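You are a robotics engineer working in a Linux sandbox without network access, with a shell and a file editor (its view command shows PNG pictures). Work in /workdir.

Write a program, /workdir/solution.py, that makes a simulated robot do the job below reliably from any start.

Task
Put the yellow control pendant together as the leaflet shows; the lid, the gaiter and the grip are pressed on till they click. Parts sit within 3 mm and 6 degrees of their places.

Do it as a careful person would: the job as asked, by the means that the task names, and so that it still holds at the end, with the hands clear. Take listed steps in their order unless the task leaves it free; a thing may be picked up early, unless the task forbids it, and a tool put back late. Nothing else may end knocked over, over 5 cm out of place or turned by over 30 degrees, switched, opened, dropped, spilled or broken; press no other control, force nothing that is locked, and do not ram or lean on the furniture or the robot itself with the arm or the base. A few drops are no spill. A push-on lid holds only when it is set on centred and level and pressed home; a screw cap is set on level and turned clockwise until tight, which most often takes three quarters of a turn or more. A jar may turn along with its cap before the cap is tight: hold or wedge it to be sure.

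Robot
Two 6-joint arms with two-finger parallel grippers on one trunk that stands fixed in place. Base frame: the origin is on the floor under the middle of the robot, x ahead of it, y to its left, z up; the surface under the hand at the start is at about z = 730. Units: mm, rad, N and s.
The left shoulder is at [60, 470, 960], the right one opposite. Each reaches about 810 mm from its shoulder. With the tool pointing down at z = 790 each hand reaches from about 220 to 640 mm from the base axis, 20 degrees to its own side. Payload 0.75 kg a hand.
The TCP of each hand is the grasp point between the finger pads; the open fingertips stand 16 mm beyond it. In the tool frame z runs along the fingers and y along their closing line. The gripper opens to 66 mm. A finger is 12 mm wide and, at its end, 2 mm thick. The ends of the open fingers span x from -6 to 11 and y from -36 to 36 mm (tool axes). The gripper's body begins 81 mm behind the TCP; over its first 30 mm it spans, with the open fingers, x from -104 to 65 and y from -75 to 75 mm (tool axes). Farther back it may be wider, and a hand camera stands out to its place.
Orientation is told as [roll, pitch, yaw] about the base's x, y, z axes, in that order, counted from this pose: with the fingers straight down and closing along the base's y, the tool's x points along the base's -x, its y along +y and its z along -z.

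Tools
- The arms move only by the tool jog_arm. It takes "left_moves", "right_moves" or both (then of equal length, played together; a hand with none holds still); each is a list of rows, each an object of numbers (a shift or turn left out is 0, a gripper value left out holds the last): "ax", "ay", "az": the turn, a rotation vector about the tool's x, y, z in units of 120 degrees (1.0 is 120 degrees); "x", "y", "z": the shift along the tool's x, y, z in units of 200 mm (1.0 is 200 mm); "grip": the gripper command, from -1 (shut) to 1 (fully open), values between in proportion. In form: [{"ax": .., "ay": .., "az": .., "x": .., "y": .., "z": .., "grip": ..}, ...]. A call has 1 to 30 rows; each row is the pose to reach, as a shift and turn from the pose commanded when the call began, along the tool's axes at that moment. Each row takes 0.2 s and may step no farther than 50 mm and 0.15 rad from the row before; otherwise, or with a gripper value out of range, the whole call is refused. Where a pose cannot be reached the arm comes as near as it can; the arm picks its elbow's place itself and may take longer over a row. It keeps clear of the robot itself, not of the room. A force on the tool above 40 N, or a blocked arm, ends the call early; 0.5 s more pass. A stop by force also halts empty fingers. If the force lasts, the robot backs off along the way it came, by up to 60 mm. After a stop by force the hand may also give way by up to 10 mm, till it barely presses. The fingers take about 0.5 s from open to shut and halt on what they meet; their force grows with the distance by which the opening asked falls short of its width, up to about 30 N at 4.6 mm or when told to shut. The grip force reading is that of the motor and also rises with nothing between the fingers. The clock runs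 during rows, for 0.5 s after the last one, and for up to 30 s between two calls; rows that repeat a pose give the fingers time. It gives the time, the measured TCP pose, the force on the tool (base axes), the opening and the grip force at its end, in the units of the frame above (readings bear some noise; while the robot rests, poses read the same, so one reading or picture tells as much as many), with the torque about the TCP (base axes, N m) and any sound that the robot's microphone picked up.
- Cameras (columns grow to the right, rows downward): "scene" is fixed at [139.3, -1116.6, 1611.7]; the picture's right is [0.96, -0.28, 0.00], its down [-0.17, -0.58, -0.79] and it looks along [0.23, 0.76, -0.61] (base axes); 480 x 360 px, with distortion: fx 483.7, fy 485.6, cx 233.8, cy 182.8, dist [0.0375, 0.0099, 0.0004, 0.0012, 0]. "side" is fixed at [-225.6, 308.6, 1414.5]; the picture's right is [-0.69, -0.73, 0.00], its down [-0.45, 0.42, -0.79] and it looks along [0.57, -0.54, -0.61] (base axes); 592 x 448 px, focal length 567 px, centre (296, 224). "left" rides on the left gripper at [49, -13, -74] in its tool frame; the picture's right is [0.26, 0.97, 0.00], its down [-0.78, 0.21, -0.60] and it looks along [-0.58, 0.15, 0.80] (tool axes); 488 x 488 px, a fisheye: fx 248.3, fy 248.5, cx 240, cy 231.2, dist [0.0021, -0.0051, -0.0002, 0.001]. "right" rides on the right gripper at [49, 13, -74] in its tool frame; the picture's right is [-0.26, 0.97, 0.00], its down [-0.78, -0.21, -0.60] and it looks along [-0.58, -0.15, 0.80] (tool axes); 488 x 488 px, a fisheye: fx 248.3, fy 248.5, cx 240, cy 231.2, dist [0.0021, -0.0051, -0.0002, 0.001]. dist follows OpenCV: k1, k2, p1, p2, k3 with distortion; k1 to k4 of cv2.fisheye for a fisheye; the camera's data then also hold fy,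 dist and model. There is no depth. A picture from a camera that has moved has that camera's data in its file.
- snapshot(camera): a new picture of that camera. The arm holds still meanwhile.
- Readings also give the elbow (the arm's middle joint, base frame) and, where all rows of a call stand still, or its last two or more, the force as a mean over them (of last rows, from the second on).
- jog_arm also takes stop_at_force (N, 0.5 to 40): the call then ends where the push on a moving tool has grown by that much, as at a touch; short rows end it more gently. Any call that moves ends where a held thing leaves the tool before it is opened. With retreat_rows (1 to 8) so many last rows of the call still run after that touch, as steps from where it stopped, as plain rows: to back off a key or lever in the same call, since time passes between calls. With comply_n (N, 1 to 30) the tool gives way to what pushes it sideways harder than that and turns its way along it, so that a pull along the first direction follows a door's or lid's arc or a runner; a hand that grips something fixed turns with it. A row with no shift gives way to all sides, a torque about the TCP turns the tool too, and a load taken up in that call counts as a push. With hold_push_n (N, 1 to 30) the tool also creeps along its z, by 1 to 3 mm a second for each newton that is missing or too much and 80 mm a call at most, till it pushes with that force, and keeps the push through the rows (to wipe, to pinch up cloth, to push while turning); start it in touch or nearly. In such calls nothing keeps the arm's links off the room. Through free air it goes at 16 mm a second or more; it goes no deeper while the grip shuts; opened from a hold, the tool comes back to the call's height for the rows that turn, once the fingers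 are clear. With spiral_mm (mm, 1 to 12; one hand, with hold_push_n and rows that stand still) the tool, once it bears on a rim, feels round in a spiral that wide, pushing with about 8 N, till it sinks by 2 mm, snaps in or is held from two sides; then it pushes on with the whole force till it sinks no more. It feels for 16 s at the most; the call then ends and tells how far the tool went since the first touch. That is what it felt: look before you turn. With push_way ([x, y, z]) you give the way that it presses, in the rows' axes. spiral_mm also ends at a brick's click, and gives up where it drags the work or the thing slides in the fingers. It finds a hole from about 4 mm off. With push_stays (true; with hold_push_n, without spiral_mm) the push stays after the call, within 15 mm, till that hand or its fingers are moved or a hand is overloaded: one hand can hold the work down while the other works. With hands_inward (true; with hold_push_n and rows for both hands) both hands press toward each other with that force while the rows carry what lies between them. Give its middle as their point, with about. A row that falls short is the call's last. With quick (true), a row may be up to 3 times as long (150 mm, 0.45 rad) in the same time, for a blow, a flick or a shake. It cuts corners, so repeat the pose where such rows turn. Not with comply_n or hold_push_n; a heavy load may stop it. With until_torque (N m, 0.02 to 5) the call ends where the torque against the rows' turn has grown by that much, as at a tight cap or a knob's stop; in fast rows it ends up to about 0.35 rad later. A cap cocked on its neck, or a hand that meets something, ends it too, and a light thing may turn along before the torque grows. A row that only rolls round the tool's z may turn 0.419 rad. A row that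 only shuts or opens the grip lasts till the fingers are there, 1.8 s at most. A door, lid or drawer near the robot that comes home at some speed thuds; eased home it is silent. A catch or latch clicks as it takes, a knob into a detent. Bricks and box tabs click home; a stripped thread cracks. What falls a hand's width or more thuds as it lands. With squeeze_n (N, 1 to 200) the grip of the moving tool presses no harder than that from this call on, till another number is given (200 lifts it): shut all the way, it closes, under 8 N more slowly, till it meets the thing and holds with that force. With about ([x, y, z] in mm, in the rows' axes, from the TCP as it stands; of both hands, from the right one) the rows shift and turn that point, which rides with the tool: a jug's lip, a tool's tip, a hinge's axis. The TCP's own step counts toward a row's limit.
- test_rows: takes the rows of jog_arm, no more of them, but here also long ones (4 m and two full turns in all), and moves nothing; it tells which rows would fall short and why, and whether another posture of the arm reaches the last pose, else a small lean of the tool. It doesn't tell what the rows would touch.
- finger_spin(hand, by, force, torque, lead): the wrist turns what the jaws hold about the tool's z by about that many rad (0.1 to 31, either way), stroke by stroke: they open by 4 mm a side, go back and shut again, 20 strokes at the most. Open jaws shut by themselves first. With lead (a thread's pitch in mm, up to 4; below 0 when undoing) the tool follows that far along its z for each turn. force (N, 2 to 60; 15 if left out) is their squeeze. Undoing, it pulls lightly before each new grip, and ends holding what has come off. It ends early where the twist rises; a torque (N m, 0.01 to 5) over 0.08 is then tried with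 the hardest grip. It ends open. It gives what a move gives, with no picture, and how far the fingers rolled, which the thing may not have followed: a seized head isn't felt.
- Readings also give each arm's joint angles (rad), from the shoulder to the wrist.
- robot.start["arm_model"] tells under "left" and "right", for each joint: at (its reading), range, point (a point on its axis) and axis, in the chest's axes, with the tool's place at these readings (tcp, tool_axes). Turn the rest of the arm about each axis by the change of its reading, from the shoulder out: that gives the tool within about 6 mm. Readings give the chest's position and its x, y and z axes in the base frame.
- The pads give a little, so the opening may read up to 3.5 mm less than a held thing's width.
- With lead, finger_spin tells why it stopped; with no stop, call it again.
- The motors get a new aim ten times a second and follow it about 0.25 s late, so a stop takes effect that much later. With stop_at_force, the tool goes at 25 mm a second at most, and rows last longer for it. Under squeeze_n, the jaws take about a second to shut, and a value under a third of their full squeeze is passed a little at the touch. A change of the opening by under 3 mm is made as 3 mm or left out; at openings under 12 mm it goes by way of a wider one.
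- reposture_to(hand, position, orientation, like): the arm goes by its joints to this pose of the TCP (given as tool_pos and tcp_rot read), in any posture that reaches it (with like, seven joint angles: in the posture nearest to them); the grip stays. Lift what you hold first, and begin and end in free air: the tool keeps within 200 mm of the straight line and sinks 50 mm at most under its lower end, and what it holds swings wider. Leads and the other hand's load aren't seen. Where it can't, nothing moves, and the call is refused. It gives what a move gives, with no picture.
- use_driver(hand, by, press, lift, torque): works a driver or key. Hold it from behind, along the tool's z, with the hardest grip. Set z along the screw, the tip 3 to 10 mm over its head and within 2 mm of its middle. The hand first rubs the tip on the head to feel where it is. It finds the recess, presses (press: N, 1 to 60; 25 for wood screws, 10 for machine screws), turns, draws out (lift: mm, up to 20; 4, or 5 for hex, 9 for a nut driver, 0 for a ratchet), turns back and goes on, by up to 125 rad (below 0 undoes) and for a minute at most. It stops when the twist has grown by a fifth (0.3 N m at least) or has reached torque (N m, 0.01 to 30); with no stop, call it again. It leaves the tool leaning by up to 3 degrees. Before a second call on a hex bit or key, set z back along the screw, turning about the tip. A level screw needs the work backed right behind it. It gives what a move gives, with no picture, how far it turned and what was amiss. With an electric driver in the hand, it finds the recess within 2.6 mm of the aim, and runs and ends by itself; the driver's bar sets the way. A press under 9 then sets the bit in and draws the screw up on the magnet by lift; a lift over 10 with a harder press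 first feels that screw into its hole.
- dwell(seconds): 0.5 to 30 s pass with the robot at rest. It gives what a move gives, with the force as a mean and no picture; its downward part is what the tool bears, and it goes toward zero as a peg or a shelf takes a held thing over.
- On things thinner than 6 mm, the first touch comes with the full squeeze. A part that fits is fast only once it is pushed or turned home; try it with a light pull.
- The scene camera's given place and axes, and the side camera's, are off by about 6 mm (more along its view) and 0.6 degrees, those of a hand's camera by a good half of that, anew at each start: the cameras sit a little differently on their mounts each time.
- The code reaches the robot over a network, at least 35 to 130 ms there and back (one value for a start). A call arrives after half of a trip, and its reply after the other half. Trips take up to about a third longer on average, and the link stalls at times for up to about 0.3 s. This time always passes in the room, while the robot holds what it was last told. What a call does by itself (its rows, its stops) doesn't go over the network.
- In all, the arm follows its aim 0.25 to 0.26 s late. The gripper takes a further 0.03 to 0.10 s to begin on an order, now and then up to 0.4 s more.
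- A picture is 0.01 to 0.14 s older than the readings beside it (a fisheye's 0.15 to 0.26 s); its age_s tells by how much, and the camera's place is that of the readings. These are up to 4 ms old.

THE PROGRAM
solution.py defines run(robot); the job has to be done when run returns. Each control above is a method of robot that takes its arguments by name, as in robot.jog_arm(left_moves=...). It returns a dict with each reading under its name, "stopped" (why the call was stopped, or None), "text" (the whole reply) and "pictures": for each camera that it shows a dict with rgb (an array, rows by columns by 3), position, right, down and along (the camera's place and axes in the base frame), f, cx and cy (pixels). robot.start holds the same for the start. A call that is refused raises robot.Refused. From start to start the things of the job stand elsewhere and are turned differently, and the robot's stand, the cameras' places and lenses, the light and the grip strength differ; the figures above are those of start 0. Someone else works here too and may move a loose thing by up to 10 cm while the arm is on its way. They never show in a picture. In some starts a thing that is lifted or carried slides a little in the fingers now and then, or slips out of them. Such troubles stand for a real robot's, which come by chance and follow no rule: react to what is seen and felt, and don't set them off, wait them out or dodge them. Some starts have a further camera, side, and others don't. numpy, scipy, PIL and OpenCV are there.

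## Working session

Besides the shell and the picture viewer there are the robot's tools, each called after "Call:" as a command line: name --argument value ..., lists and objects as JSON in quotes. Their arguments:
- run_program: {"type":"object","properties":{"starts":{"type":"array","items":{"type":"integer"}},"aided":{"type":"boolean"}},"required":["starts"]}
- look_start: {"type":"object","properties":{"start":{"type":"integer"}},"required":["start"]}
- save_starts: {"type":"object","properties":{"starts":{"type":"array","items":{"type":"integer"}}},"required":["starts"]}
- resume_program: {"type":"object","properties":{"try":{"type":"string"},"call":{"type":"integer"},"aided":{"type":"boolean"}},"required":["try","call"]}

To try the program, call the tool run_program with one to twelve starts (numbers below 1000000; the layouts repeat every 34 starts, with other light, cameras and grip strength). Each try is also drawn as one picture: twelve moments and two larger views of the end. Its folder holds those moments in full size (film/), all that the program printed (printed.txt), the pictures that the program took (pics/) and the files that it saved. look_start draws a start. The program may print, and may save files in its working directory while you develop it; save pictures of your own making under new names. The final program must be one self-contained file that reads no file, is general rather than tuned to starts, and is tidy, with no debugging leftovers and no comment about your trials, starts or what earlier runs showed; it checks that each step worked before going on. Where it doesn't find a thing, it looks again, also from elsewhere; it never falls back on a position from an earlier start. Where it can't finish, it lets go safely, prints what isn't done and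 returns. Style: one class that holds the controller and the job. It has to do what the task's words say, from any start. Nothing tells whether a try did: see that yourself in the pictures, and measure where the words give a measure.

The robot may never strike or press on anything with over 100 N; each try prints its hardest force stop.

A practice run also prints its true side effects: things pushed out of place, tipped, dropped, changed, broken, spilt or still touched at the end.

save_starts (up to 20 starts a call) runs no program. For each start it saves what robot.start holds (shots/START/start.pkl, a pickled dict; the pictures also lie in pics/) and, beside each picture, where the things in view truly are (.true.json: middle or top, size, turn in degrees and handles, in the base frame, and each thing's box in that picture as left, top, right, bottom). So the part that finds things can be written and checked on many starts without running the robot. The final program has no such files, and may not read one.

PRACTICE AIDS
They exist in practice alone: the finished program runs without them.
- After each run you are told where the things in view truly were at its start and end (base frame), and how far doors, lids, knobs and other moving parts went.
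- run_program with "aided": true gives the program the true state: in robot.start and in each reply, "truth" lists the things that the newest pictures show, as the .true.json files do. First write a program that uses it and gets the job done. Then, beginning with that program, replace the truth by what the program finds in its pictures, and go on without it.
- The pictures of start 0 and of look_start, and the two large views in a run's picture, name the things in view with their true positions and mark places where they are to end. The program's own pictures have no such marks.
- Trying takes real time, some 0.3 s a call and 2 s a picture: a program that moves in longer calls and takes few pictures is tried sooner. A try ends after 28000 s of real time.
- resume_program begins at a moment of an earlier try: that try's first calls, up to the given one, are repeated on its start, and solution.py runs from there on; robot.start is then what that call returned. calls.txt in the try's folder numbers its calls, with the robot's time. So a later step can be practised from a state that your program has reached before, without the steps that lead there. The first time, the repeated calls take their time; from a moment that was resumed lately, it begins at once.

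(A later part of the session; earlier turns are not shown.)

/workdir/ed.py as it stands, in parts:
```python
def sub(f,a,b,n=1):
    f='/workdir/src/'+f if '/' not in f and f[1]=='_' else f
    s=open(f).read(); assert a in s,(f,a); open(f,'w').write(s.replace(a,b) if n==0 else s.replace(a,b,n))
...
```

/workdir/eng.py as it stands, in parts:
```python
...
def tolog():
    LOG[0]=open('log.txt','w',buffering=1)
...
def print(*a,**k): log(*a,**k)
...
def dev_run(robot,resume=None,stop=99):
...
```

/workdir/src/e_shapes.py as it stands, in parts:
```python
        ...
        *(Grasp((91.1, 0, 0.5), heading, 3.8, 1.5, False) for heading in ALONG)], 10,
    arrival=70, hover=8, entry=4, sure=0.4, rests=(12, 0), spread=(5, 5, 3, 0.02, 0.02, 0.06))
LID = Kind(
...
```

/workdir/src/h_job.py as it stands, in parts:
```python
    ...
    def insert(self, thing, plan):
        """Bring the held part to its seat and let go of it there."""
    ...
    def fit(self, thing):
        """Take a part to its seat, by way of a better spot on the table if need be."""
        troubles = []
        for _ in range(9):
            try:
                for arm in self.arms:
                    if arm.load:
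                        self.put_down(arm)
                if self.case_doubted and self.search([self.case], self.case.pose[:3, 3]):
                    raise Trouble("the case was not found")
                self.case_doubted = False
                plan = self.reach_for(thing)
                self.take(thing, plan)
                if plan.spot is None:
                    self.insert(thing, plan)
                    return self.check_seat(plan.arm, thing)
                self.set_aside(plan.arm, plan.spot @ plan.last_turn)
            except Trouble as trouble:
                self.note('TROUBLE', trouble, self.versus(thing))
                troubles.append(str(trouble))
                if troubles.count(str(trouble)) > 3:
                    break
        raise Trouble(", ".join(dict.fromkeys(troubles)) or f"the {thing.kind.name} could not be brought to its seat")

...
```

```bash
cd /workdir && cat lg.sh && grep -v "   pic" runs/024_start22/log.txt | cut -c1-220 | head -70; cat src/c_vision.py
```

```text
#!/bin/bash
# lg.sh RUNGLOB FROM TO : log of parts FROM..TO
f=$(ls -d runs/$1* | tail -1)/log.txt
awk -v a=$2 -v b=${3:-$2} '/^=====/{k=$2} k!="" && k>=a && k<=b' $f | grep -v -E "^   pic|CHECKPOINT" | sed -E 's/ +/ /g; s/\[ /[/g; s/Grasp\(point=//; s/heading=//; s/, cost.*seats=[A-Za-z]*\)//; s/([0-9]\.[0-9])[0-9]+/\1/g' | cut -c1-150
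CHECKPOINT 6 call 231
===== 6 gasket cpu 1
[403.7] PLAN gasket left 1.25 Grasp(point=(0, 0, 0.5), heading=1.5707963267948966, width=54, cost=0.0, seats=True) 0 [300.35 -25.08]
[403.7] travel right [ 330. -330.  950.] 1 30.0
[409.5] travel left [484.13 127.93 784.72] 1 30.0
[414.5] locate gasket 0.968 0.968 [ 2.23  0.96 -0.73 -0.12 -4.94 -1.77]
[422.4] at grasp [ 0.07  0.3  -0.47] [-2.4  2.   0.3]
[426.4] closed 25.2 8.2 [ 1.05 -0.09 -1.18] [-2.16  1.35  0.65]
[427.7] load 0.991 [ 1.36  0.04 -0.11  8.57  8.    2.73] 25.2
[427.7] travel left [301.32 -23.4  769.81] 3 30.0
[431.0] load 0.992 [ 1.06  0.02 -0.09  9.93  6.89  2.22] 25.2
[438.0] aside [ 0.33  0.85 -1.46] [-1.   3.2  1. ]
[440.7] PLAN gasket right 0.582 Grasp(point=(0, 0, 0.5), heading=1.5707963267948966, width=54, cost=0.0, seats=True) 0 None
[440.7] travel left [330. 300. 950.] 1 30.0
[446.5] travel right [301.67 -22.46 773.7 ] 1 30.0
   MOVED lid gasket [292.0, -26.0, 756.0] -120.0 0 -> [296.0, -26.0, 732.0] -120.0 0
[450.9] locate gasket 0.987 0.987 [-0.3  -3.09 -0.61 -5.77  5.52  0.13]
[463.9] at grasp [ 0.65 -1.18 -0.79] [-1.8 -3.1  0.8]
[468.0] closed 25.6 7.4 [ 0.45  1.21 -0.86] [-1.18 -2.44  1.05]
   WIDTH 262 right 25.6 -> 25.2 9.0 t 469.4
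[469.4] load 0.993 [ 0.75  0.03 -0.73 -0.54 -9.91  1.62] 25.2
[469.4] travel right [ 424.62 -119.93  859.49] 2 30.0
[472.6] load 0.857 [  0.89   0.05  -0.8    1.16 -10.46   1.83] 25.2
[472.6] locate case 0.651 0.651 [ 0.28 -0.27 -0.24 -0.55 -1.78 -0.01]
   WIDTH 266 right 25.2 -> 52.4 13.7 t 475.7
   WIDTH 267 right 52.4 -> 53.2 10.1 t 477.1
[481.8] load 0.781 [ -0.17  -0.13  -0.66   1.19 -16.35   4.16] 53.2
[481.8] locate case 0.535 0.535 [-0.26  0.34 -0.25 -0.31 -0.37 -0.36]
   STOP 272 stopped in row 5 (right hand): the held thing left the tool; the commanded pose is now the measured one
   WIDTH 272 right 53.2 -> 37.2 0.1 t 487.3
[487.3] TROUBLE the gasket slipped out of the fingers TRUE [2.  0.  7.4] yaw 0 tilt 0 at [417.0, -123.0, 783.0]
[487.3] travel right [ 406.08 -139.63  931.06] 1 30.0
   WIDTH 273 right 37.2 -> 0.0 25.7 t 491.5
   MOVED lid gasket [417.0, -123.0, 783.0] -91.0 0 -> [413.0, -130.0, 779.0] -91.0 7
[491.5] find gasket 0.00839 err [ 59. 347. -36.] yaw -32 tilt 0/7
[491.5] travel right [ 330. -330.  950.] 1 30.0
[494.4] travel left [521.04 154.14 931.41] 1 30.0
[497.2] travel left [305.25 136.92 931.41] 1 30.0
[499.7] travel left [330. 300. 950.] 1 30.0
[502.1] travel right [ 275.55 -138.88  931.06] 1 30.0
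[504.5] travel right [ 506.28 -147.75  927.7 ] 1 30.0
[506.9] travel right [ 518.85 -430.87  931.06] 1 30.0
[509.7] travel right [ 269.99 -412.84  931.06] 1 30.0
[512.4] find gasket 0.0709 err [-133.   65.  -36.] yaw -89 tilt 0/7
[512.4] travel right [ 330. -330.  950.] 1 30.0
[517.0] travel left [399.31 229.53 931.41] 1 30.0
[519.1] travel left [542.98  76.32 915.09] 1 30.0
[521.8] travel left [220.52  28.56 931.41] 1 30.0
[524.8] travel left [330. 300. 950.] 1 30.0
[527.6] travel right [424.6  -53.33 931.06] 1 30.0
[531.0] travel right [ 580.75 -307.07  925.13] 1 30.0
[533.9] travel right [ 412.59 -542.59  931.06] 1 30.0
[536.7] travel right [ 234.66 -283.32  931.06] 1 30.0
[539.8] travel right [ 420.13 -293.78  931.06] 1 30.0
[542.0] find gasket 0.354 err [-138.   74.  -47.] yaw -90 tilt 0/7
[542.0] TROUBLE the gasket was not found TRUE [-5.1  3.9  3.4] yaw 0 tilt 7 at [413.0, -130.0, 779.0]
[542.0] travel right [ 402.13 -307.78  931.06] 1 30.0
[548.5] find gasket 0.0447 err [  9. 247. -48.] yaw 14 tilt 0/7
[548.5] travel right [ 330. -330.  950.] 1 30.0
[550.5] travel left [521.04 154.14 931.41] 1 30.0
[553.3] travel left [305.25 136.92 931.41] 1 30.0
[555.8] travel left [330. 300. 950.] 1 30.0
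[558.0] travel right [ 275.55 -138.88  931.06] 1 30.0
[560.4] travel right [ 506.28 -147.75  927.7 ] 1 30.0
[562.8] travel right [ 518.85 -430.87  931.06] 1 30.0
[565.6] travel right [ 269.99 -412.84  931.06] 1 30.0
[568.3] find gasket 0.0715 err [-133.   53.  -36.] yaw -89 tilt 0/7
[568.3] travel right [ 330. -330.  950.] 1 30.0
[573.0] travel left [399.31 229.53 931.41] 1 30.0
[575.2] travel left [542.98  76.32 915.09] 1 30.0
# ---------------------------------------------------------------- pictures


def tone(rgb):
    """Lightness, redness and yellowness on a log scale."""
    log = np.log(np.asarray(rgb, np.float32) + 10)
    r, g, b = log[..., 0], log[..., 1], log[..., 2]
    return np.stack([(r + g + b) / 3, r - g, g - b], -1)


class Picture:
    """A camera's picture with its lens and its pose in the base frame."""

    def __init__(self, data):
        self.rgb = np.asarray(data["rgb"], np.float32)
        self.focal = np.array([data["f"], data.get("fy", data["f"])])
        self.centre = np.array([data["cx"], data["cy"]])
        self.fisheye = data.get("model") == "fisheye"
        self.dist = np.array(data.get("dist", np.zeros(5)), float)
        axes = np.array([data["right"], data["down"], data["along"]], float).T
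        self.pose = frame(data["position"], Rotation.from_matrix(axes).as_matrix())
        self.hidden = np.zeros(self.rgb.shape[:2], np.uint8)

    def pixels(self, points):
        """Pixels of points given in the camera's frame."""
        x, y, z = np.moveaxis(points, -1, 0)
        if self.fisheye:
            radius = np.hypot(x, y) + 1e-9
            angle = np.arctan2(radius, z)
            scale = angle * np.polyval(np.r_[self.dist[::-1], 1], angle ** 2) / radius
            return np.stack([x * scale, y * scale], -1) * self.focal + self.centre
        x, y = x / np.maximum(z, 1e-3), y / np.maximum(z, 1e-3)
        k1, k2, p1, p2, k3 = self.dist
        r2 = np.minimum(x * x + y * y, 4)
        scale = 1 + r2 * (k1 + r2 * (k2 + r2 * k3))
        bent = [x * scale + 2 * p1 * x * y + p2 * (r2 + 2 * x * x), y * scale + p1 * (r2 + 2 * y * y) + 2 * p2 * x * y]
        return np.stack(bent, -1) * self.focal + self.centre

    def project(self, points):
        return self.pixels(apply(inverse(self.pose), points))

    def rays(self, pixels):
        """Unit directions of pixels, in the base frame."""
        flat = (np.asarray(pixels, float) - self.centre) / self.focal
        if self.fisheye:
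            radius = np.linalg.norm(flat, axis=-1, keepdims=True) + 1e-9
            angle = radius
            for _ in range(3):
                angle = radius / np.polyval(np.r_[self.dist[::-1], 1], angle ** 2)
            ways = np.concatenate([flat / radius * np.sin(angle), np.cos(angle)], -1)
        else:
            ways = np.concatenate([flat, np.ones_like(flat[..., :1])], -1)
            for _ in range(3):
                ways[..., :2] += flat - (self.pixels(ways) - self.centre) / self.focal
        return unit(ways) @ self.pose[:3, :3].T

    def sample(self, pixels, image=None):
        """Interpolated values at an array of pixels."""
        image = self.rgb if image is None else image
        grid = pixels.astype(np.float32).reshape(len(pixels), -1, 2)
        values = cv2.remap(image, grid, None, cv2.INTER_LINEAR, borderMode=cv2.BORDER_REPLICATE)
        return values.reshape(pixels.shape[:-1] + image.shape[2:])

    def hide(self, solids, pose):
        """Mark the pixels that the hand covers."""
        eye = apply(inverse(pose), self.pose[:3, 3])
        for solid in solids:
            ways = unit(solid.corners - eye)
            ahead = unit(ways.mean(0))
            flat = ways / (ways @ ahead)[:, None] @ np.linalg.svd(ahead[None])[2][1:].T
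            rim = solid.corners[ConvexHull(flat).vertices]
            rim = np.linspace(rim, np.roll(rim, -1, 0), 10, axis=1).reshape(-1, 3)
            cv2.fillPoly(self.hidden, [(self.project(apply(pose, rim)) * 4).round().astype(np.int32)], 1, shift=2)
        self.hidden = cv2.dilate(self.hidden, cv2.getStructuringElement(cv2.MORPH_ELLIPSE, (5, 5)))
        self.hidden[HAND_ROW:] = 1

    def shows(self, pixels):
        """Whether pixels lie in the picture and clear of the hand."""
        inside = np.all((pixels > 3) & (pixels < np.array(self.rgb.shape[1::-1]) - 4), -1)
        if self.fisheye:
            inside &= np.linalg.norm((pixels - self.centre) / self.focal, axis=-1) < LENS_RIM
        spots = np.where(inside[..., None], pixels, 0).round().astype(int)
        return inside & (self.hidden[spots[..., 1], spots[..., 0]] == 0)

    @cached_property
    def likeness(self):
        """For each colour, how much each pixel looks like it when set against the table around it."""
        tones, pixels = tone(cv2.GaussianBlur(self.rgb, (0, 0), 0.6)), grid((0, 0), self.rgb.shape[1::-1], 1)
        spots = self.project(lifted(grid(WORK_AREA[0] + 80, WORK_AREA[1] - 160, 4), TABLE_HEIGHT))
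        seen = self.sample(spots, tones)[self.shows(spots) & (self.sample(spots, tones)[..., 1] < 0.14)]
        tones -= np.median(seen[seen[:, 0] >= np.percentile(seen[:, 0], 30)], 0) if len(seen) else 0
        plain = (np.all(np.abs(tones) < (0.45, 0.06, 0.1), -1) & self.shows(pixels)).astype(np.float32)[..., None]
        tones -= cv2.GaussianBlur(tones * plain, (0, 0), 16) / (cv2.GaussianBlur(plain, (0, 0), 16)[..., None] + 0.02)
        likeness = []
        for typical, spread in zip(TONES[:GOLD], TONE_SPREADS):
            misses = (tones - typical) / spread
            misses[..., 0] = np.maximum(misses[..., 0], -misses[..., 0] / 1.7)
            likeness.append(np.exp(-0.5 * np.square(misses).sum(-1)))
        return likeness

    def covered(self, scene):
        """The pixels that the hand or a known thing takes up."""
        pixels = grid((0, 0), self.rgb.shape[1::-1], 2)
        depth = cast(scene, self.pose[:3, 3], self.rays(pixels).reshape(-1, 3))[0].reshape(pixels.shape[:2])
        mask = cv2.dilate(np.isfinite(depth).astype(np.uint8), np.ones((3, 3))) | ~self.shows(pixels)
        return cv2.resize(mask, self.rgb.shape[1::-1], interpolation=cv2.INTER_NEAREST)


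class Pattern:
    """Points at which a resting shape shows its colours, and points around it at which the table shows."""

    def __init__(self, solids, stance):
        half = 1.3 * max(norm(apply(stance, solid.middle)[:2]) + solid.radius for solid in solids) + 5
        pitch, eye = half / 110, UP * 1e4
        spots = grid((-half, -half), (half, half), pitch)
        rays = unit(lifted(spots, 0) - eye).reshape(-1, 3)
        depth, colours, _ = cast([(solids, stance)], eye, rays)
        tops, colours = (eye[2] + rays[:, 2] * depth).reshape(spots.shape[:2]), colours.reshape(spots.shape[:2])
        tops = tops[tuple(ndimage.distance_transform_edt(np.isinf(tops) | (colours == MIRROR), return_indices=True)[1])]
        self.radius = np.linalg.norm(spots[colours != TABLE], axis=1).max()
        self.cell = float(np.clip(self.radius / 24, 2, 5))
        areas = {colour: np.sum(colours == colour) * pitch ** 2 for colour in set(colours.flat) - {TABLE, MIRROR, GOLD}}
        self.shares = {colour: np.sqrt(area) for colour, area in areas.items() if area > 60}
        self.main, self.groups = max(self.shares, key=self.shares.get), {}
        for colour in (TABLE, *self.shares):
            inward = ndimage.distance_transform_edt(colours == colour) * pitch
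            chosen = np.abs(inward - 2.2 * self.cell) < pitch if colour == TABLE else inward >= min(0.6 * inward.max(), self.cell)
            points = np.c_[spots[chosen], (tops[chosen] / 1.5 / self.cell).round() * 1.5 * self.cell]
            self.groups[colour] = np.random.default_rng(0).permutation(points)[:36]

    def match(self, picture, covered, area, turns):
        """The best poses for the shape within an area of the table and a range of turns, each with a score of up to one."""
        pad = int(self.radius / self.cell) + 5
        spots = grid(area[0] - pad * self.cell, area[1] + pad * self.cell, self.cell)
        likeness, size = picture.likeness, np.subtract(spots.shape[:2], 2 * pad)

        @lru_cache(maxsize=None)
        def layer(colour, height):
            rival = self.main if colour == TABLE else TABLE
            odds = likeness[colour] / (likeness[colour] + likeness[rival] + 0.01)
            image = np.where(covered, np.float32(0.7 if colour == TABLE else 0.2), odds)
            values = picture.sample(picture.project(lifted(spots, TABLE_HEIGHT + height)), image)
            if colour == TABLE:
                return np.maximum(values, layer(TABLE, 0)) if 0 < height < 60 else values
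            return cv2.dilate(values, np.ones((2, 2))) if self.cell > 2 else values

        def mean(colour, yaw):
            total, points = np.zeros(size, np.float32), self.groups[colour]
            for (x, y, _), height in zip((points @ about_z(yaw).T / self.cell).round().astype(int) + pad, points[:, 2]):
                total += layer(colour, height)[y:y + size[0], x:x + size[1]]
            return total / len(points)

        best, yaws = np.zeros(size, np.float32), np.zeros(size)
        for yaw in np.arange(*turns, 1.6 * self.cell / self.radius):
            score = mean(TABLE, yaw)
            for colour, share in self.shares.items():
                score *= mean(colour, yaw) ** float(share / sum(self.shares.values()))
            yaws[score > best] = yaw
            best = np.maximum(best, score)
        layer.cache_clear()
        places, found = spots[pad:-pad, pad:-pad], []
        while len(found) < 3 and best.max() > 0.22:
            index = np.unravel_index(best.argmax(), size)
            found.append((float(best[index]), frame([*places[index], TABLE_HEIGHT], yaw=yaws[index])))
            best[np.linalg.norm(places - places[index], axis=-1) < max(12, 0.4 * self.radius)] = 0
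        return found


class Outline:
    """The edges of a shape that a picture should show, and where it does show them."""

    def __init__(self, picture, solids, pose, scene=(), spacing=3.0):
        eye = picture.pose[:3, 3]
        local_eye = apply(inverse(pose), eye)
        parts = []
        for solid in solids:
            pitch = spacing * max(norm(solid.middle - local_eye), 60) / picture.focal[0]
            parts += solid.edges(local_eye, pitch)
        points, tangents = (np.vstack(part) for part in zip(*parts))
        world = apply(pose, points)
        pixels = picture.project(world)
        along = picture.project(apply(pose, points + 0.1 * tangents)) - pixels
        distance = np.linalg.norm(world - eye, axis=1)
        keep = picture.shows(pixels) & (np.linalg.norm(along, axis=1) > 0.025 * picture.focal[0] / distance)
        scene = [(solids, pose), *scene]
        keep[keep] = cast(scene, eye, unit(world[keep] - eye))[0] > distance[keep] - 0.25
        points, pixels, across = points[keep], pixels[keep], unit(along[keep])[:, ::-1] * [1, -1]
        sides = np.vstack([pixels - 0.9 * across, pixels + 0.9 * across])
        _, colour, normal = cast(scene, eye, picture.rays(sides))
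        tones = TONES[colour] + np.outer(normal[:, 2].clip(0, 1) - 1, [0.45, 0, 0])
        (colour_a, colour_b), (tone_a, tone_b) = np.split(colour, 2), np.split(tones, 2)
        contrast = (tone_b - tone_a) * TONE_WEIGHT
        crease = colour_a == colour_b
        keep = (np.linalg.norm(contrast, axis=1) > 0.1) & ~(crease & (colour_a != YELLOW) & (colour_a != GREY))
        keep &= (colour_a != MIRROR) & (colour_b != MIRROR)
        self.picture, self.points, self.pixels, self.across = picture, points[keep], pixels[keep], across[keep]
        self.contrast, self.colours = contrast[keep], np.c_[colour_a, colour_b][keep]
        self.trust = np.where(crease, 0.4, 1.0)[keep] * EDGE_TRUST[self.colours].min(1)
        self.found, self.weight = self.pixels, self.trust

    def search(self, pose, reach):
        """Look across each edge, up to reach pixels from where the pose puts it."""
        pixels = self.picture.project(apply(pose, self.points))
        offsets = np.arange(-2 * round(reach) - 7, 2 * round(reach) + 8) / 2
        spots = pixels[:, None] + offsets[None, :, None] * self.across[:, None]
        along = self.across[:, None, ::-1] * [1, -1]
        profile = sum(self.picture.sample(spots + k * along) for k in (-1, 0, 1)) / 3
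        tones = tone(profile) * TONE_WEIGHT
        change = (tones[:, 6:] - tones[:, :-6])[:, 2:-2]
        size = np.linalg.norm(self.contrast, axis=1)
        match = np.einsum("nkc,nc->nk", change, self.contrast / size[:, None])
        match = np.clip(match / np.minimum(size, 0.35)[:, None], 0, None) ** 0.7
        match *= np.clip(np.einsum("nkc,nc->nk", unit(change), unit(self.contrast)), 0, 1)
        match *= self.picture.shows(spots[:, 5:-5])
        best = (match * np.exp(-0.5 * (offsets[5:-5] / reach) ** 2)).argmax(1)
        rows = np.arange(len(best))
        way = unit(profile[rows, best + 8] - profile[rows, best + 2])
        slope = np.einsum("nkc,nc->nk", profile[:, 2:] - profile[:, :-2], way)
        window = best[:, None] + 4 + np.arange(-3, 4)
        peak = window[rows, slope[rows[:, None], window].argmax(1)]
        before, top, after = (slope[rows, peak + k] for k in (-1, 0, 1))
        fine = np.clip((before - after) / (2 * np.minimum(before + after - 2 * top, -1e-3)), -1, 1)
        self.found = pixels + (offsets[peak + 1] + fine / 2)[:, None] * self.across
        self.quality = np.clip((match[rows, best] - 0.25) / 0.5, 0, 1)
        self.weight = self.trust * self.quality

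    def misses(self, pose):
        return np.sum((self.picture.project(apply(pose, self.points)) - self.found) * self.across, 1)

    def agreement(self, pose):
        """The share of the edges that lie where the pose puts them."""
        return float(np.sum(self.weight * (np.abs(self.misses(pose)) < 1.1)) / (self.trust.sum() + 4))


def fit_shape(picture, solids, guess, spread, scene=(), reaches=(6, 4, 2.5, 1.5), start=None):
    """Move a shape till its edges match a picture; spread tells how sure the guess is, in its own axes.

    Gives the pose, the share of edges that agree, and the information matrix.
    """
    spread = np.asarray(spread, float)
    prior = np.diag(spread ** -2.0) if spread.ndim == 1 else spread
    pose, nudges = guess if start is None else start, np.diag([0.02] * 3 + [2e-4] * 3)
    for reach in reaches:
        outline = Outline(picture, solids, pose, scene)
        if len(outline.points) < 8:
            return guess, 0.0, prior
        outline.search(pose, reach)
        for scale in np.geomspace(reach / 2, max(reach / 5, 0.45), 4):
            miss = outline.misses(pose)
            rates = np.stack([(outline.misses(pose @ step(n)) - miss) / n.sum() for n in nudges], 1)
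            weight = outline.weight / (1 + (miss / scale) ** 2) ** 2 / EDGE_NOISE ** 2
            information = rates.T @ (weight[:, None] * rates) + prior
            pose = pose @ step(-np.linalg.solve(information, rates.T @ (weight * miss) + prior @ gap(guess, pose)))
    return pose, outline.agreement(pose), information
```

```bash
cd /workdir && grep -n "pic " runs/024_start22/log.txt | head -9; cat pv.py; sed -n 268,274p runs/024_start22/calls.txt | cut -c1-260; ls runs/024_start22 | head -30; python pv.py 024 440 7 8
```

```text
6:   pic 1 call 234
10:   pic 2 call 242
13:   pic 3 call 244
20:   pic 4 call 253
25:   pic 5 call 263
28:   pic 6 call 265
33:   pic 7 call 270
42:   pic 8 call 274
46:   pic 9 call 277
# pv.py RUN size ids... : raw pictures (turned upright)
from eng import *
import sys
size=int(sys.argv[2]); ims=[]
for a in sys.argv[3:]:
    run,i=a.split(':') if ':' in a else (sys.argv[1],a)
    D=loadp(run,int(i)); im=cv2.resize(gam(D['pic'].rgb)[::-1,::-1][50:,25:463],(size,size),interpolation=cv2.INTER_AREA); cv2.putText(im,a,(4,16),0,.5,(255,255,0),1); ims.append(im)
dv.save('v/a.png',dv.tile(ims,min(len(ims),max(1,1400//size))))
268 479.5 s jog_arm
269 481.8 s jog_arm
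270 481.9 s snapshot
271 485.6 s jog_arm
272 487.3 s jog_arm
273 491.5 s jog_arm
274 491.6 s snapshot
calls.txt
ck_6.pkl
film
film.png
log.txt
p001.pkl
p002.pkl
p003.pkl
p004.pkl
p005.pkl
p006.pkl
p007.pkl
p008.pkl
p009.pkl
p010.pkl
p011.pkl
p012.pkl
p013.pkl
p014.pkl
p015.pkl
p016.pkl
p017.pkl
p018.pkl
p019.pkl
p020.pkl
p021.pkl
p022.pkl
p023.pkl
p024.pkl
p025.pkl
```

View /workdir/v/a.png

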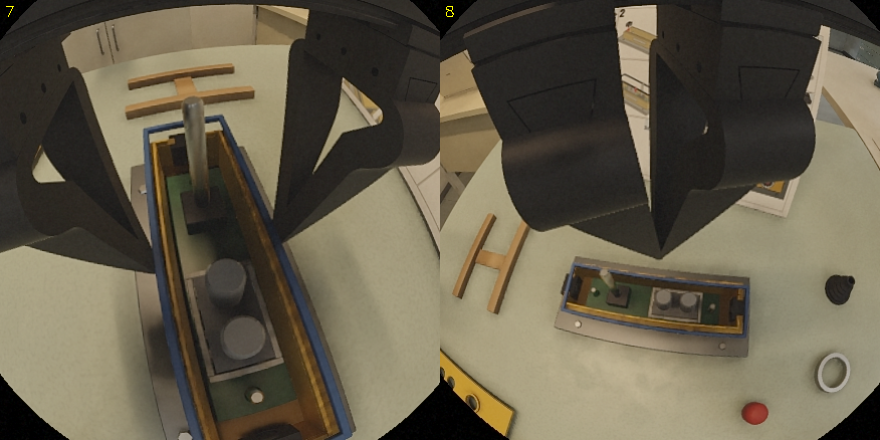

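```bash
cd /workdir && python - <<'E'
from ed import *
sub('src/e_shapes.py','arrival=70, hover=8, entry=4, sure=0.4','arrival=70, hover=13, entry=4, sure=0.4')
E
cat src/d_arm.py; cat ed.py
```

```text
# ---------------------------------------------------------------- arms

JOINT_LIMITS = np.array([(-2.9, 2.9), (-1.7, 1.208), (0.48, 2.85), (-2.55, 2.55), (0.25, 2.13), (-2.92, 2.92)])
MOUNT_SPREAD = np.array([3, 3, 3, 0.008, 0.008, 0.008])
OFFSET_SPREAD = 0.03
WRIST_REACH = 599.0


class Arm:
    """What is known of one arm: its links, its readings, their errors and the seat of its camera."""

    def __init__(self, side, start):
        model = start["arm_model"][side]
        shoulder, elbow, wrist = np.array(model["point"])[[1, 3, 5]]
        self.side, self.shoulder = side, shoulder + start["chest position"]
        self.upper, self.fore, self.hand = norm(elbow - shoulder), norm(wrist - elbow), norm(model["tcp"] - wrist)
        self.crank = np.arcsin(np.cross(UP, unit(elbow - shoulder)) @ model["axis"][1]) - model["at"][1]
        self.offsets, self.sightings, self.load = np.zeros(6), [], None
        self.read(start)
        self.aim = self.reading + self.sag(self.reading)
        self.mount = inverse(self.forward(self.reading)) @ Picture(start["pictures"][side]).pose
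        self.finger_sighting = inverse(self.mount), np.diag(1 / MOUNT_SPREAD)
        self.elbow_way = 1

    def read(self, reply):
        axes = Rotation.from_euler("xyz", reply[self.side + "_tcp_rot"]).as_matrix() @ TOOL_DOWN
        self.reading = self.solve(frame(reply[self.side + "_tool_pos"], axes))
        self.opening = reply[self.side + "_grip_width"]
        self.force = np.array(reply.get(self.side + "_mean force", reply[self.side + "_ft_force"]))

    @property
    def angles(self):
        return self.reading + self.error(self.reading)

    @property
    def pose(self):
        return self.forward(self.angles)

    def forward(self, q):
        """The tool's pose at some joint angles."""
        waist = about_z(q[0])
        forearm = waist @ about_y(q[1] + q[2])
        axes = forearm @ about_z(q[3]) @ about_y(q[4]) @ about_z(q[5])
        elbow = self.shoulder + self.upper * (waist @ about_y(q[1] + self.crank))[:, 2]
        return frame(elbow + self.fore * forearm[:, 2] + self.hand * axes[:, 2], axes)

    def solve(self, pose):
        """The joint angles of a pose; out of reach they are those of the stretched arm."""
        x, y, z = pose[:3, 3] - self.hand * pose[:3, 2] - self.shoulder
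        cosine = (x * x + y * y + z * z - self.upper ** 2 - self.fore ** 2) / (2 * self.upper * self.fore)
        bend = np.arccos(min(1, max(-1, cosine)))
        rise = np.arctan2(self.fore * np.sin(bend), self.upper + self.fore * np.cos(bend))
        arm = np.arctan2(y, x), np.arctan2(np.hypot(x, y), z) - rise - self.crank, bend + self.crank
        wrist = (about_z(arm[0]) @ about_y(arm[1] + arm[2])).T @ pose[:3, :3]
        return np.array([*arm, np.arctan2(wrist[1, 2], wrist[0, 2]), np.arccos(min(1, max(-1, wrist[2, 2]))),
                         np.arctan2(wrist[2, 1], -wrist[2, 0])])

    def room(self, q):
        """How far the nearest joint is from the end of its range."""
        reading = q - self.offsets
        return float(min((reading - JOINT_LIMITS[:, 0]).min(), (JOINT_LIMITS[:, 1] - reading).min()))

    def spare(self, pose):
        """How much farther out than a pose the arm could reach."""
        x, y, z = apply(pose, [0, 0, -self.hand]) - self.shoulder
        return float(np.sqrt(max(WRIST_REACH ** 2 - z * z, 0)) - np.hypot(x, y))

    def nearest(self, pose, inward=0.0):
        """The joint angles of a pose, drawn toward the shoulder as far as it is out of reach, or farther."""
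        way = unit((apply(pose, [0, 0, -self.hand]) - self.shoulder) * [1, 1, 0])
        return self.solve(shifted(pose, way * min(self.spare(pose), -inward)))

    def rates(self, q):
        """How the tool's point moves with each joint."""
        place = self.forward(q)[:3, 3]
        return np.stack([(self.forward(q + 1e-4 * e)[:3, 3] - place) / 1e-4 for e in np.eye(6)], 1)

    def wrist(self, q):
        return apply(self.forward(q), [0, 0, -self.hand])

    def stretch(self, q):
        """The level distance from the shoulder to the wrist."""
        return self.upper * np.sin(q[1] + self.crank) + self.fore * np.sin(q[1] + q[2])

    def error(self, q):
        """By how much the joints truly stand beyond their readings; the shoulder bends as the arm stretches."""
        return self.offsets + [0, 2.5e-5 * (self.stretch(q) - 500), 0, 0, 0, 0]

    def sag(self, q):
        """By how much the joints' aims must lead them to bear the arm's weight."""
        return np.array([0, -4.3e-5 * self.stretch(q), -0.009, 0, 0, 0])

    def play(self, q):
        """By how much the joints' aims must lead them to overcome friction."""
        return np.array([0.003, 2.5e-5 * self.stretch(q), 0.008, 0.0035, 0.0035, 0.0035])

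    def misfits(self, change, case):
        """How badly the sightings agree with a change to the offsets and the camera's seat."""
        mount, (seen, sure) = self.mount @ step(change[6:]), self.finger_sighting
        misses = [(self.offsets + change[:6]) / OFFSET_SPREAD, sure @ gap(seen, inverse(mount))]
        for reading, seen, sure in self.sightings:
            camera = self.forward(reading + self.error(reading) + change[:6]) @ mount
            misses.append(sure @ gap(seen, inverse(camera) @ case))
        return np.concatenate(misses)
def sub(f,a,b,n=1):
    f='/workdir/src/'+f if '/' not in f and f[1]=='_' else f
    s=open(f).read(); assert a in s,(f,a); open(f,'w').write(s.replace(a,b) if n==0 else s.replace(a,b,n))
def between(f,a,b,new):
    f='/workdir/src/'+f; s=open(f).read(); i=s.index(a); j=s.index(b,i) if b else len(s); open(f,'w').write(s[:i]+new+s[j:])
```

Call:
resume_program --try "023_start22" --call 231 --aided true

```text
start 22: the program ran to its end; ended at 717 s after 179 calls; force stops 0; side effects: none; picture: runs/025_start22/film.png
truly, at the start (base frame, mm): pendant case middle [417.0, -125.0, 754.0], turned 89.0 degrees; slot grommet middle [463.0, -297.0, 739.0], turned 90.0 degrees; damper ring middle [512.0, -53.0, 736.0], turned 57.0 degrees; slot grommet middle [535.0, -239.0, 739.0], turned -163.0 degrees; damper ring middle [320.0, -414.0, 736.0], turned 44.0 degrees; joystick board middle [368.0, 46.0, 767.0], turned 174.0 degrees; rubber keypad middle [308.0, -47.0, 744.0], turned 48.0 degrees; lid gasket middle [478.0, 125.0, 744.0], turned -90.0 degrees; clamp collar middle [338.0, -349.0, 734.0], turned 45.0 degrees; pendant lid middle [239.0, 111.0, 738.0], turned -99.0 degrees; stick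 gaiter middle [449.0, -371.0, 747.0], turned 21.0 degrees; stick grip middle [302.0, -245.0, 743.0], turned -92.0 degrees; wooden board rest middle [440.0, 125.0, 736.0], turned -90.0 degrees; pendant leaflet middle [704.0, -120.0, 863.0], turned -104.0 degrees
truly, at the end (base frame, mm): pendant case middle [417.0, -125.0, 754.0], turned 89.0 degrees; slot grommet middle [415.0, -215.0, 765.0], turned 89.0 degrees; slot grommet middle [419.0, -35.0, 765.0], turned -90.0 degrees; joystick board middle [417.0, -125.0, 795.0], turned 89.0 degrees; rubber keypad middle [417.0, -150.0, 774.0], turned 89.0 degrees; lid gasket middle [412.0, -130.0, 779.0], turned -91.0 degrees; clamp collar middle [338.0, -349.0, 734.0], turned 45.0 degrees; pendant lid middle [239.0, 111.0, 738.0], turned -99.0 degrees; stick gaiter middle [449.0, -371.0, 747.0], turned 21.0 degrees; stick grip middle [302.0, -245.0, 743.0], turned -92.0 degrees; wooden board rest middle [440.0, 126.0, 736.0], turned -90.0 degrees; pendant leaflet middle [704.0, -120.0, 863.0], turned -104.0 degrees
[482.9] the gasket slipped out of the fingers
[538.0] the gasket was not found
[595.5] the gasket was not found
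[652.6] the gasket was not found
[709.7] the gasket was not found
Stopped: the gasket slipped out of the fingers, the gasket was not found. Not fitted: gasket, lid, g cpu 39
```

```bash
cd /workdir && ./lg.sh 025 6 | head -36 | tail -18; sed -n 260,273p runs/025_start22/calls.txt | cut -c1-60; grep -n -i -E "gasket" runs/018*/printed.txt | head -20
```

```text
[468.9] load 0.9 [0.6 0.0 -0.6 0. -4.0 1.1 ] 25.4
[468.9] travel right [424.6 -119.8 858.7 ] 2 29.8
[472.1] load 0.8 [0.6 0.0 -0.5 -2.3 -3.4 1.4] 25.4
[472.1] locate case 0.6 0.6 [0.2 -0.2 -0.3 0.0 1.4 -2.3]
 WIDTH 266 right 25.4 -> 52.2 13.2 t 475.2
 WIDTH 267 right 52.2 -> 53.2 10.7 t 476.7
[479.0] load 0.8 [0.2 -0.0 0.3 1.7 -0.1 0.4] 53.2
[479.0] locate case 0.5 0.5 [-0.1 0.5 -0.0 1.1 -2.7 0.7]
 STOP 270 stopped in row 5 (right hand): the held thing left the tool; the commanded pose is now the measured one
 WIDTH 270 right 53.2 -> 23.6 0.0 t 482.9
[482.9] TROUBLE the gasket slipped out of the fingers TRUE [1. -1. 12.4] yaw 0 tilt 0 at [418.0, -124.0, 788.0]
[482.9] travel right [404.4 -141.1 931.0] 1 30.0
 WIDTH 271 right 23.6 -> 0.0 0.0 t 487.0
 MOVED lid gasket [418.0, -124.0, 788.0] -91.0 0 -> [412.0, -130.0, 779.0] -91.0 7
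[487.0] find gasket 0.0 err [-50. 460. -48.] yaw 87 tilt 0/7
[487.0] travel right [330. -330. 950.] 1 30.0
[490.0] travel left [521.0 154.1 931.4] 1 30.0
[492.8] travel left [305.2 136.9 931.4] 1 30.0
260 463.6 s jog_arm
261 467.6 s jog_arm
262 468.9 s jog_arm
263 468.9 s snapshot
264 472.1 s jog_arm
265 472.2 s snapshot
266 475.2 s jog_arm
267 476.7 s jog_arm
268 479.0 s jog_arm
269 479.1 s snapshot
270 482.9 s jog_arm
271 487.0 s jog_arm
272 487.1 s snapshot
273 490.0 s jog_arm
1:PLAN gasket right 1.2533283620222584 Grasp(point=(70, 0, 2.5), heading=1.5707963267948966, width=54, bite=2, cost=0.23333333333333334, seats=True) 10.000000000000012 None
3:  fit#1 [292.8] pick gasket 0.955 [-0.93 -1.16  0.37 -0.   -0.    0.01] 10.0
26:   TRUE lid gasket [ 0.  0. 46.] yaw -180.0 tilt 0 [774.0, 778.0]
```

```bash
cd /workdir && cat > solution.py <<'E'
import sys; sys.path.insert(0,'/workdir')
from eng import *
def run(robot):
    tolog()
    def go(rows):
        r=robot.jog_arm(right_moves=rows); print(r['time'],r['right_tool_pos'],r['right_grip_width'],r['right_grasp_force'],r['stopped']); return r
    def tr():
        r=robot.snapshot(camera='right'); print([ (t['name'],t['centre'],t['tilt']) for t in r['truth'] if 'gasket' in t['name']])
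    tr()
    for i in range(11): go([dict(z=5/200),dict(z=5/200)])
    tr()
    for d in ('x','y'):
      for sgn in (1,-1):
        for i in range(5):
            r=go([{d:sgn*2/200}]*2)
            if r['stopped']: tr(); return
        tr()
        r=go([{d:-sgn*k*2/200} for k in range(1,6)])
    builtins.print('done')
E
```

```text
(no output)
```

Call:
resume_program --try "025_start22" --call 265 --aided true

```text
start 22: the program ran to its end; ended at 509 s after 41 calls; force stops 0; side effects: cp gasket is still touched; picture: runs/026_start22/film.png
truly, at the start (base frame, mm): pendant case middle [417.0, -125.0, 754.0], turned 89.0 degrees; slot grommet middle [463.0, -297.0, 739.0], turned 90.0 degrees; damper ring middle [512.0, -53.0, 736.0], turned 57.0 degrees; slot grommet middle [535.0, -239.0, 739.0], turned -163.0 degrees; damper ring middle [320.0, -414.0, 736.0], turned 44.0 degrees; joystick board middle [368.0, 46.0, 767.0], turned 174.0 degrees; rubber keypad middle [308.0, -47.0, 744.0], turned 48.0 degrees; lid gasket middle [478.0, 125.0, 744.0], turned -90.0 degrees; clamp collar middle [338.0, -349.0, 734.0], turned 45.0 degrees; pendant lid middle [239.0, 111.0, 738.0], turned -99.0 degrees; stick gaiter middle [449.0, -371.0, 747.0], turned 21.0 degrees; stick grip middle [302.0, -245.0, 743.0], turned -92.0 degrees; wooden board rest middle [440.0, 125.0, 736.0], turned -90.0 degrees; pendant leaflet middle [704.0, -120.0, 863.0], turned -104.0 degrees
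truly, at the end (base frame, mm): pendant case middle [417.0, -125.0, 754.0], turned 89.0 degrees; slot grommet middle [415.0, -215.0, 765.0], turned 89.0 degrees; slot grommet middle [419.0, -35.0, 765.0], turned -90.0 degrees; joystick board middle [417.0, -125.0, 795.0], turned 89.0 degrees; rubber keypad middle [417.0, -150.0, 774.0], turned 89.0 degrees; lid gasket middle [419.0, -131.0, 780.0], turned -91.0 degrees; clamp collar middle [338.0, -349.0, 734.0], turned 45.0 degrees; pendant lid middle [239.0, 111.0, 738.0], turned -99.0 degrees; stick gaiter middle [449.0, -371.0, 747.0], turned 21.0 degrees; stick grip middle [302.0, -245.0, 743.0], turned -92.0 degrees; wooden board rest middle [440.0, 126.0, 736.0], turned -90.0 degrees; pendant leaflet middle [704.0, -120.0, 863.0], turned -104.0 degrees
done
```

```bash
cd /workdir && cat runs/026*/log.txt | cut -c1-150
```

```text
[('lid gasket', [420.0, -125.0, 846.0], 0)]
473.2 [421.9, -128.6, 853.1] 25.4 8.1 None
474.1 [422.3, -127.9, 848.3] 25.4 8.3 None
475.6 [422.0, -128.3, 842.7] 51.6 20.2 None
476.5 [422.3, -128.0, 837.7] 53.2 10.6 None
477.5 [422.4, -127.9, 832.8] 53.2 10.9 None
478.4 [421.7, -128.5, 828.2] 53.2 10.9 None
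479.4 [421.7, -128.8, 823.4] 53.2 10.9 None
480.3 [421.8, -128.6, 818.8] 53.2 10.2 None
481.3 [421.7, -128.7, 813.5] 53.2 10.4 None
482.2 [421.8, -128.6, 808.0] 53.2 10.6 None
483.2 [421.7, -128.5, 803.7] 53.2 10.2 None
[('lid gasket', [419.0, -126.0, 791.0], 0)]
484.2 [419.9, -130.7, 800.7] 53.2 10.8 None
485.1 [418.9, -133.8, 798.0] 53.2 10.4 None
486.1 [419.0, -135.5, 796.9] 53.2 10.8 None
487.0 [418.2, -138.3, 794.3] 53.2 10.9 None
488.0 [418.4, -139.3, 793.5] 53.2 10.6 None
[('lid gasket', [416.0, -137.0, 781.0], 1)]
489.6 [419.9, -136.0, 797.6] 53.2 10.8 None
490.5 [419.9, -133.9, 799.0] 53.2 11.0 None
491.5 [420.0, -131.7, 798.5] 53.2 10.8 None
492.4 [420.6, -129.6, 799.4] 53.2 10.9 None
493.4 [419.9, -127.7, 799.0] 53.2 11.0 None
494.3 [419.3, -125.8, 798.5] 53.2 11.0 None
[('lid gasket', [417.0, -123.0, 786.0], 0)]
495.9 [418.3, -130.9, 793.0] 53.2 10.9 None
496.9 [417.6, -131.8, 792.5] 53.2 10.6 None
497.8 [416.2, -133.0, 792.3] 53.2 11.0 None
498.8 [416.1, -133.2, 792.2] 53.4 11.0 None
499.7 [414.7, -134.5, 792.4] 53.2 10.2 None
500.7 [413.4, -135.1, 792.2] 53.2 10.1 None
[('lid gasket', [411.0, -132.0, 780.0], 0)]
502.3 [417.2, -132.7, 798.7] 53.2 10.7 None
503.2 [419.2, -132.7, 799.4] 53.2 11.3 None
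504.2 [421.6, -131.9, 799.7] 53.2 10.5 None
505.1 [423.0, -131.8, 799.5] 53.2 11.2 None
506.1 [425.5, -132.5, 799.1] 53.2 11.3 None
507.0 [427.1, -132.2, 798.8] 53.2 10.5 None
[('lid gasket', [424.0, -129.0, 786.0], 0)]
508.6 [421.4, -134.2, 793.0] 53.2 11.3 None
```

```bash
cd /workdir && cat > solution.py <<'E'
import sys; sys.path.insert(0,'/workdir')
from eng import *
def run(robot): dev_run(robot)
E
python - <<'E'
from ed import *
sub('src/h_job.py','''if troubles.count(str(trouble)) > 3:''','''if troubles.count(str(trouble)) > (1 if "found" in str(trouble) else 3):''')
E
free -m
```

```text
               total        used        free      shared  buff/cache   available
Mem:            3984         330        3671          13         205        3653
Swap:              0           0           0
```

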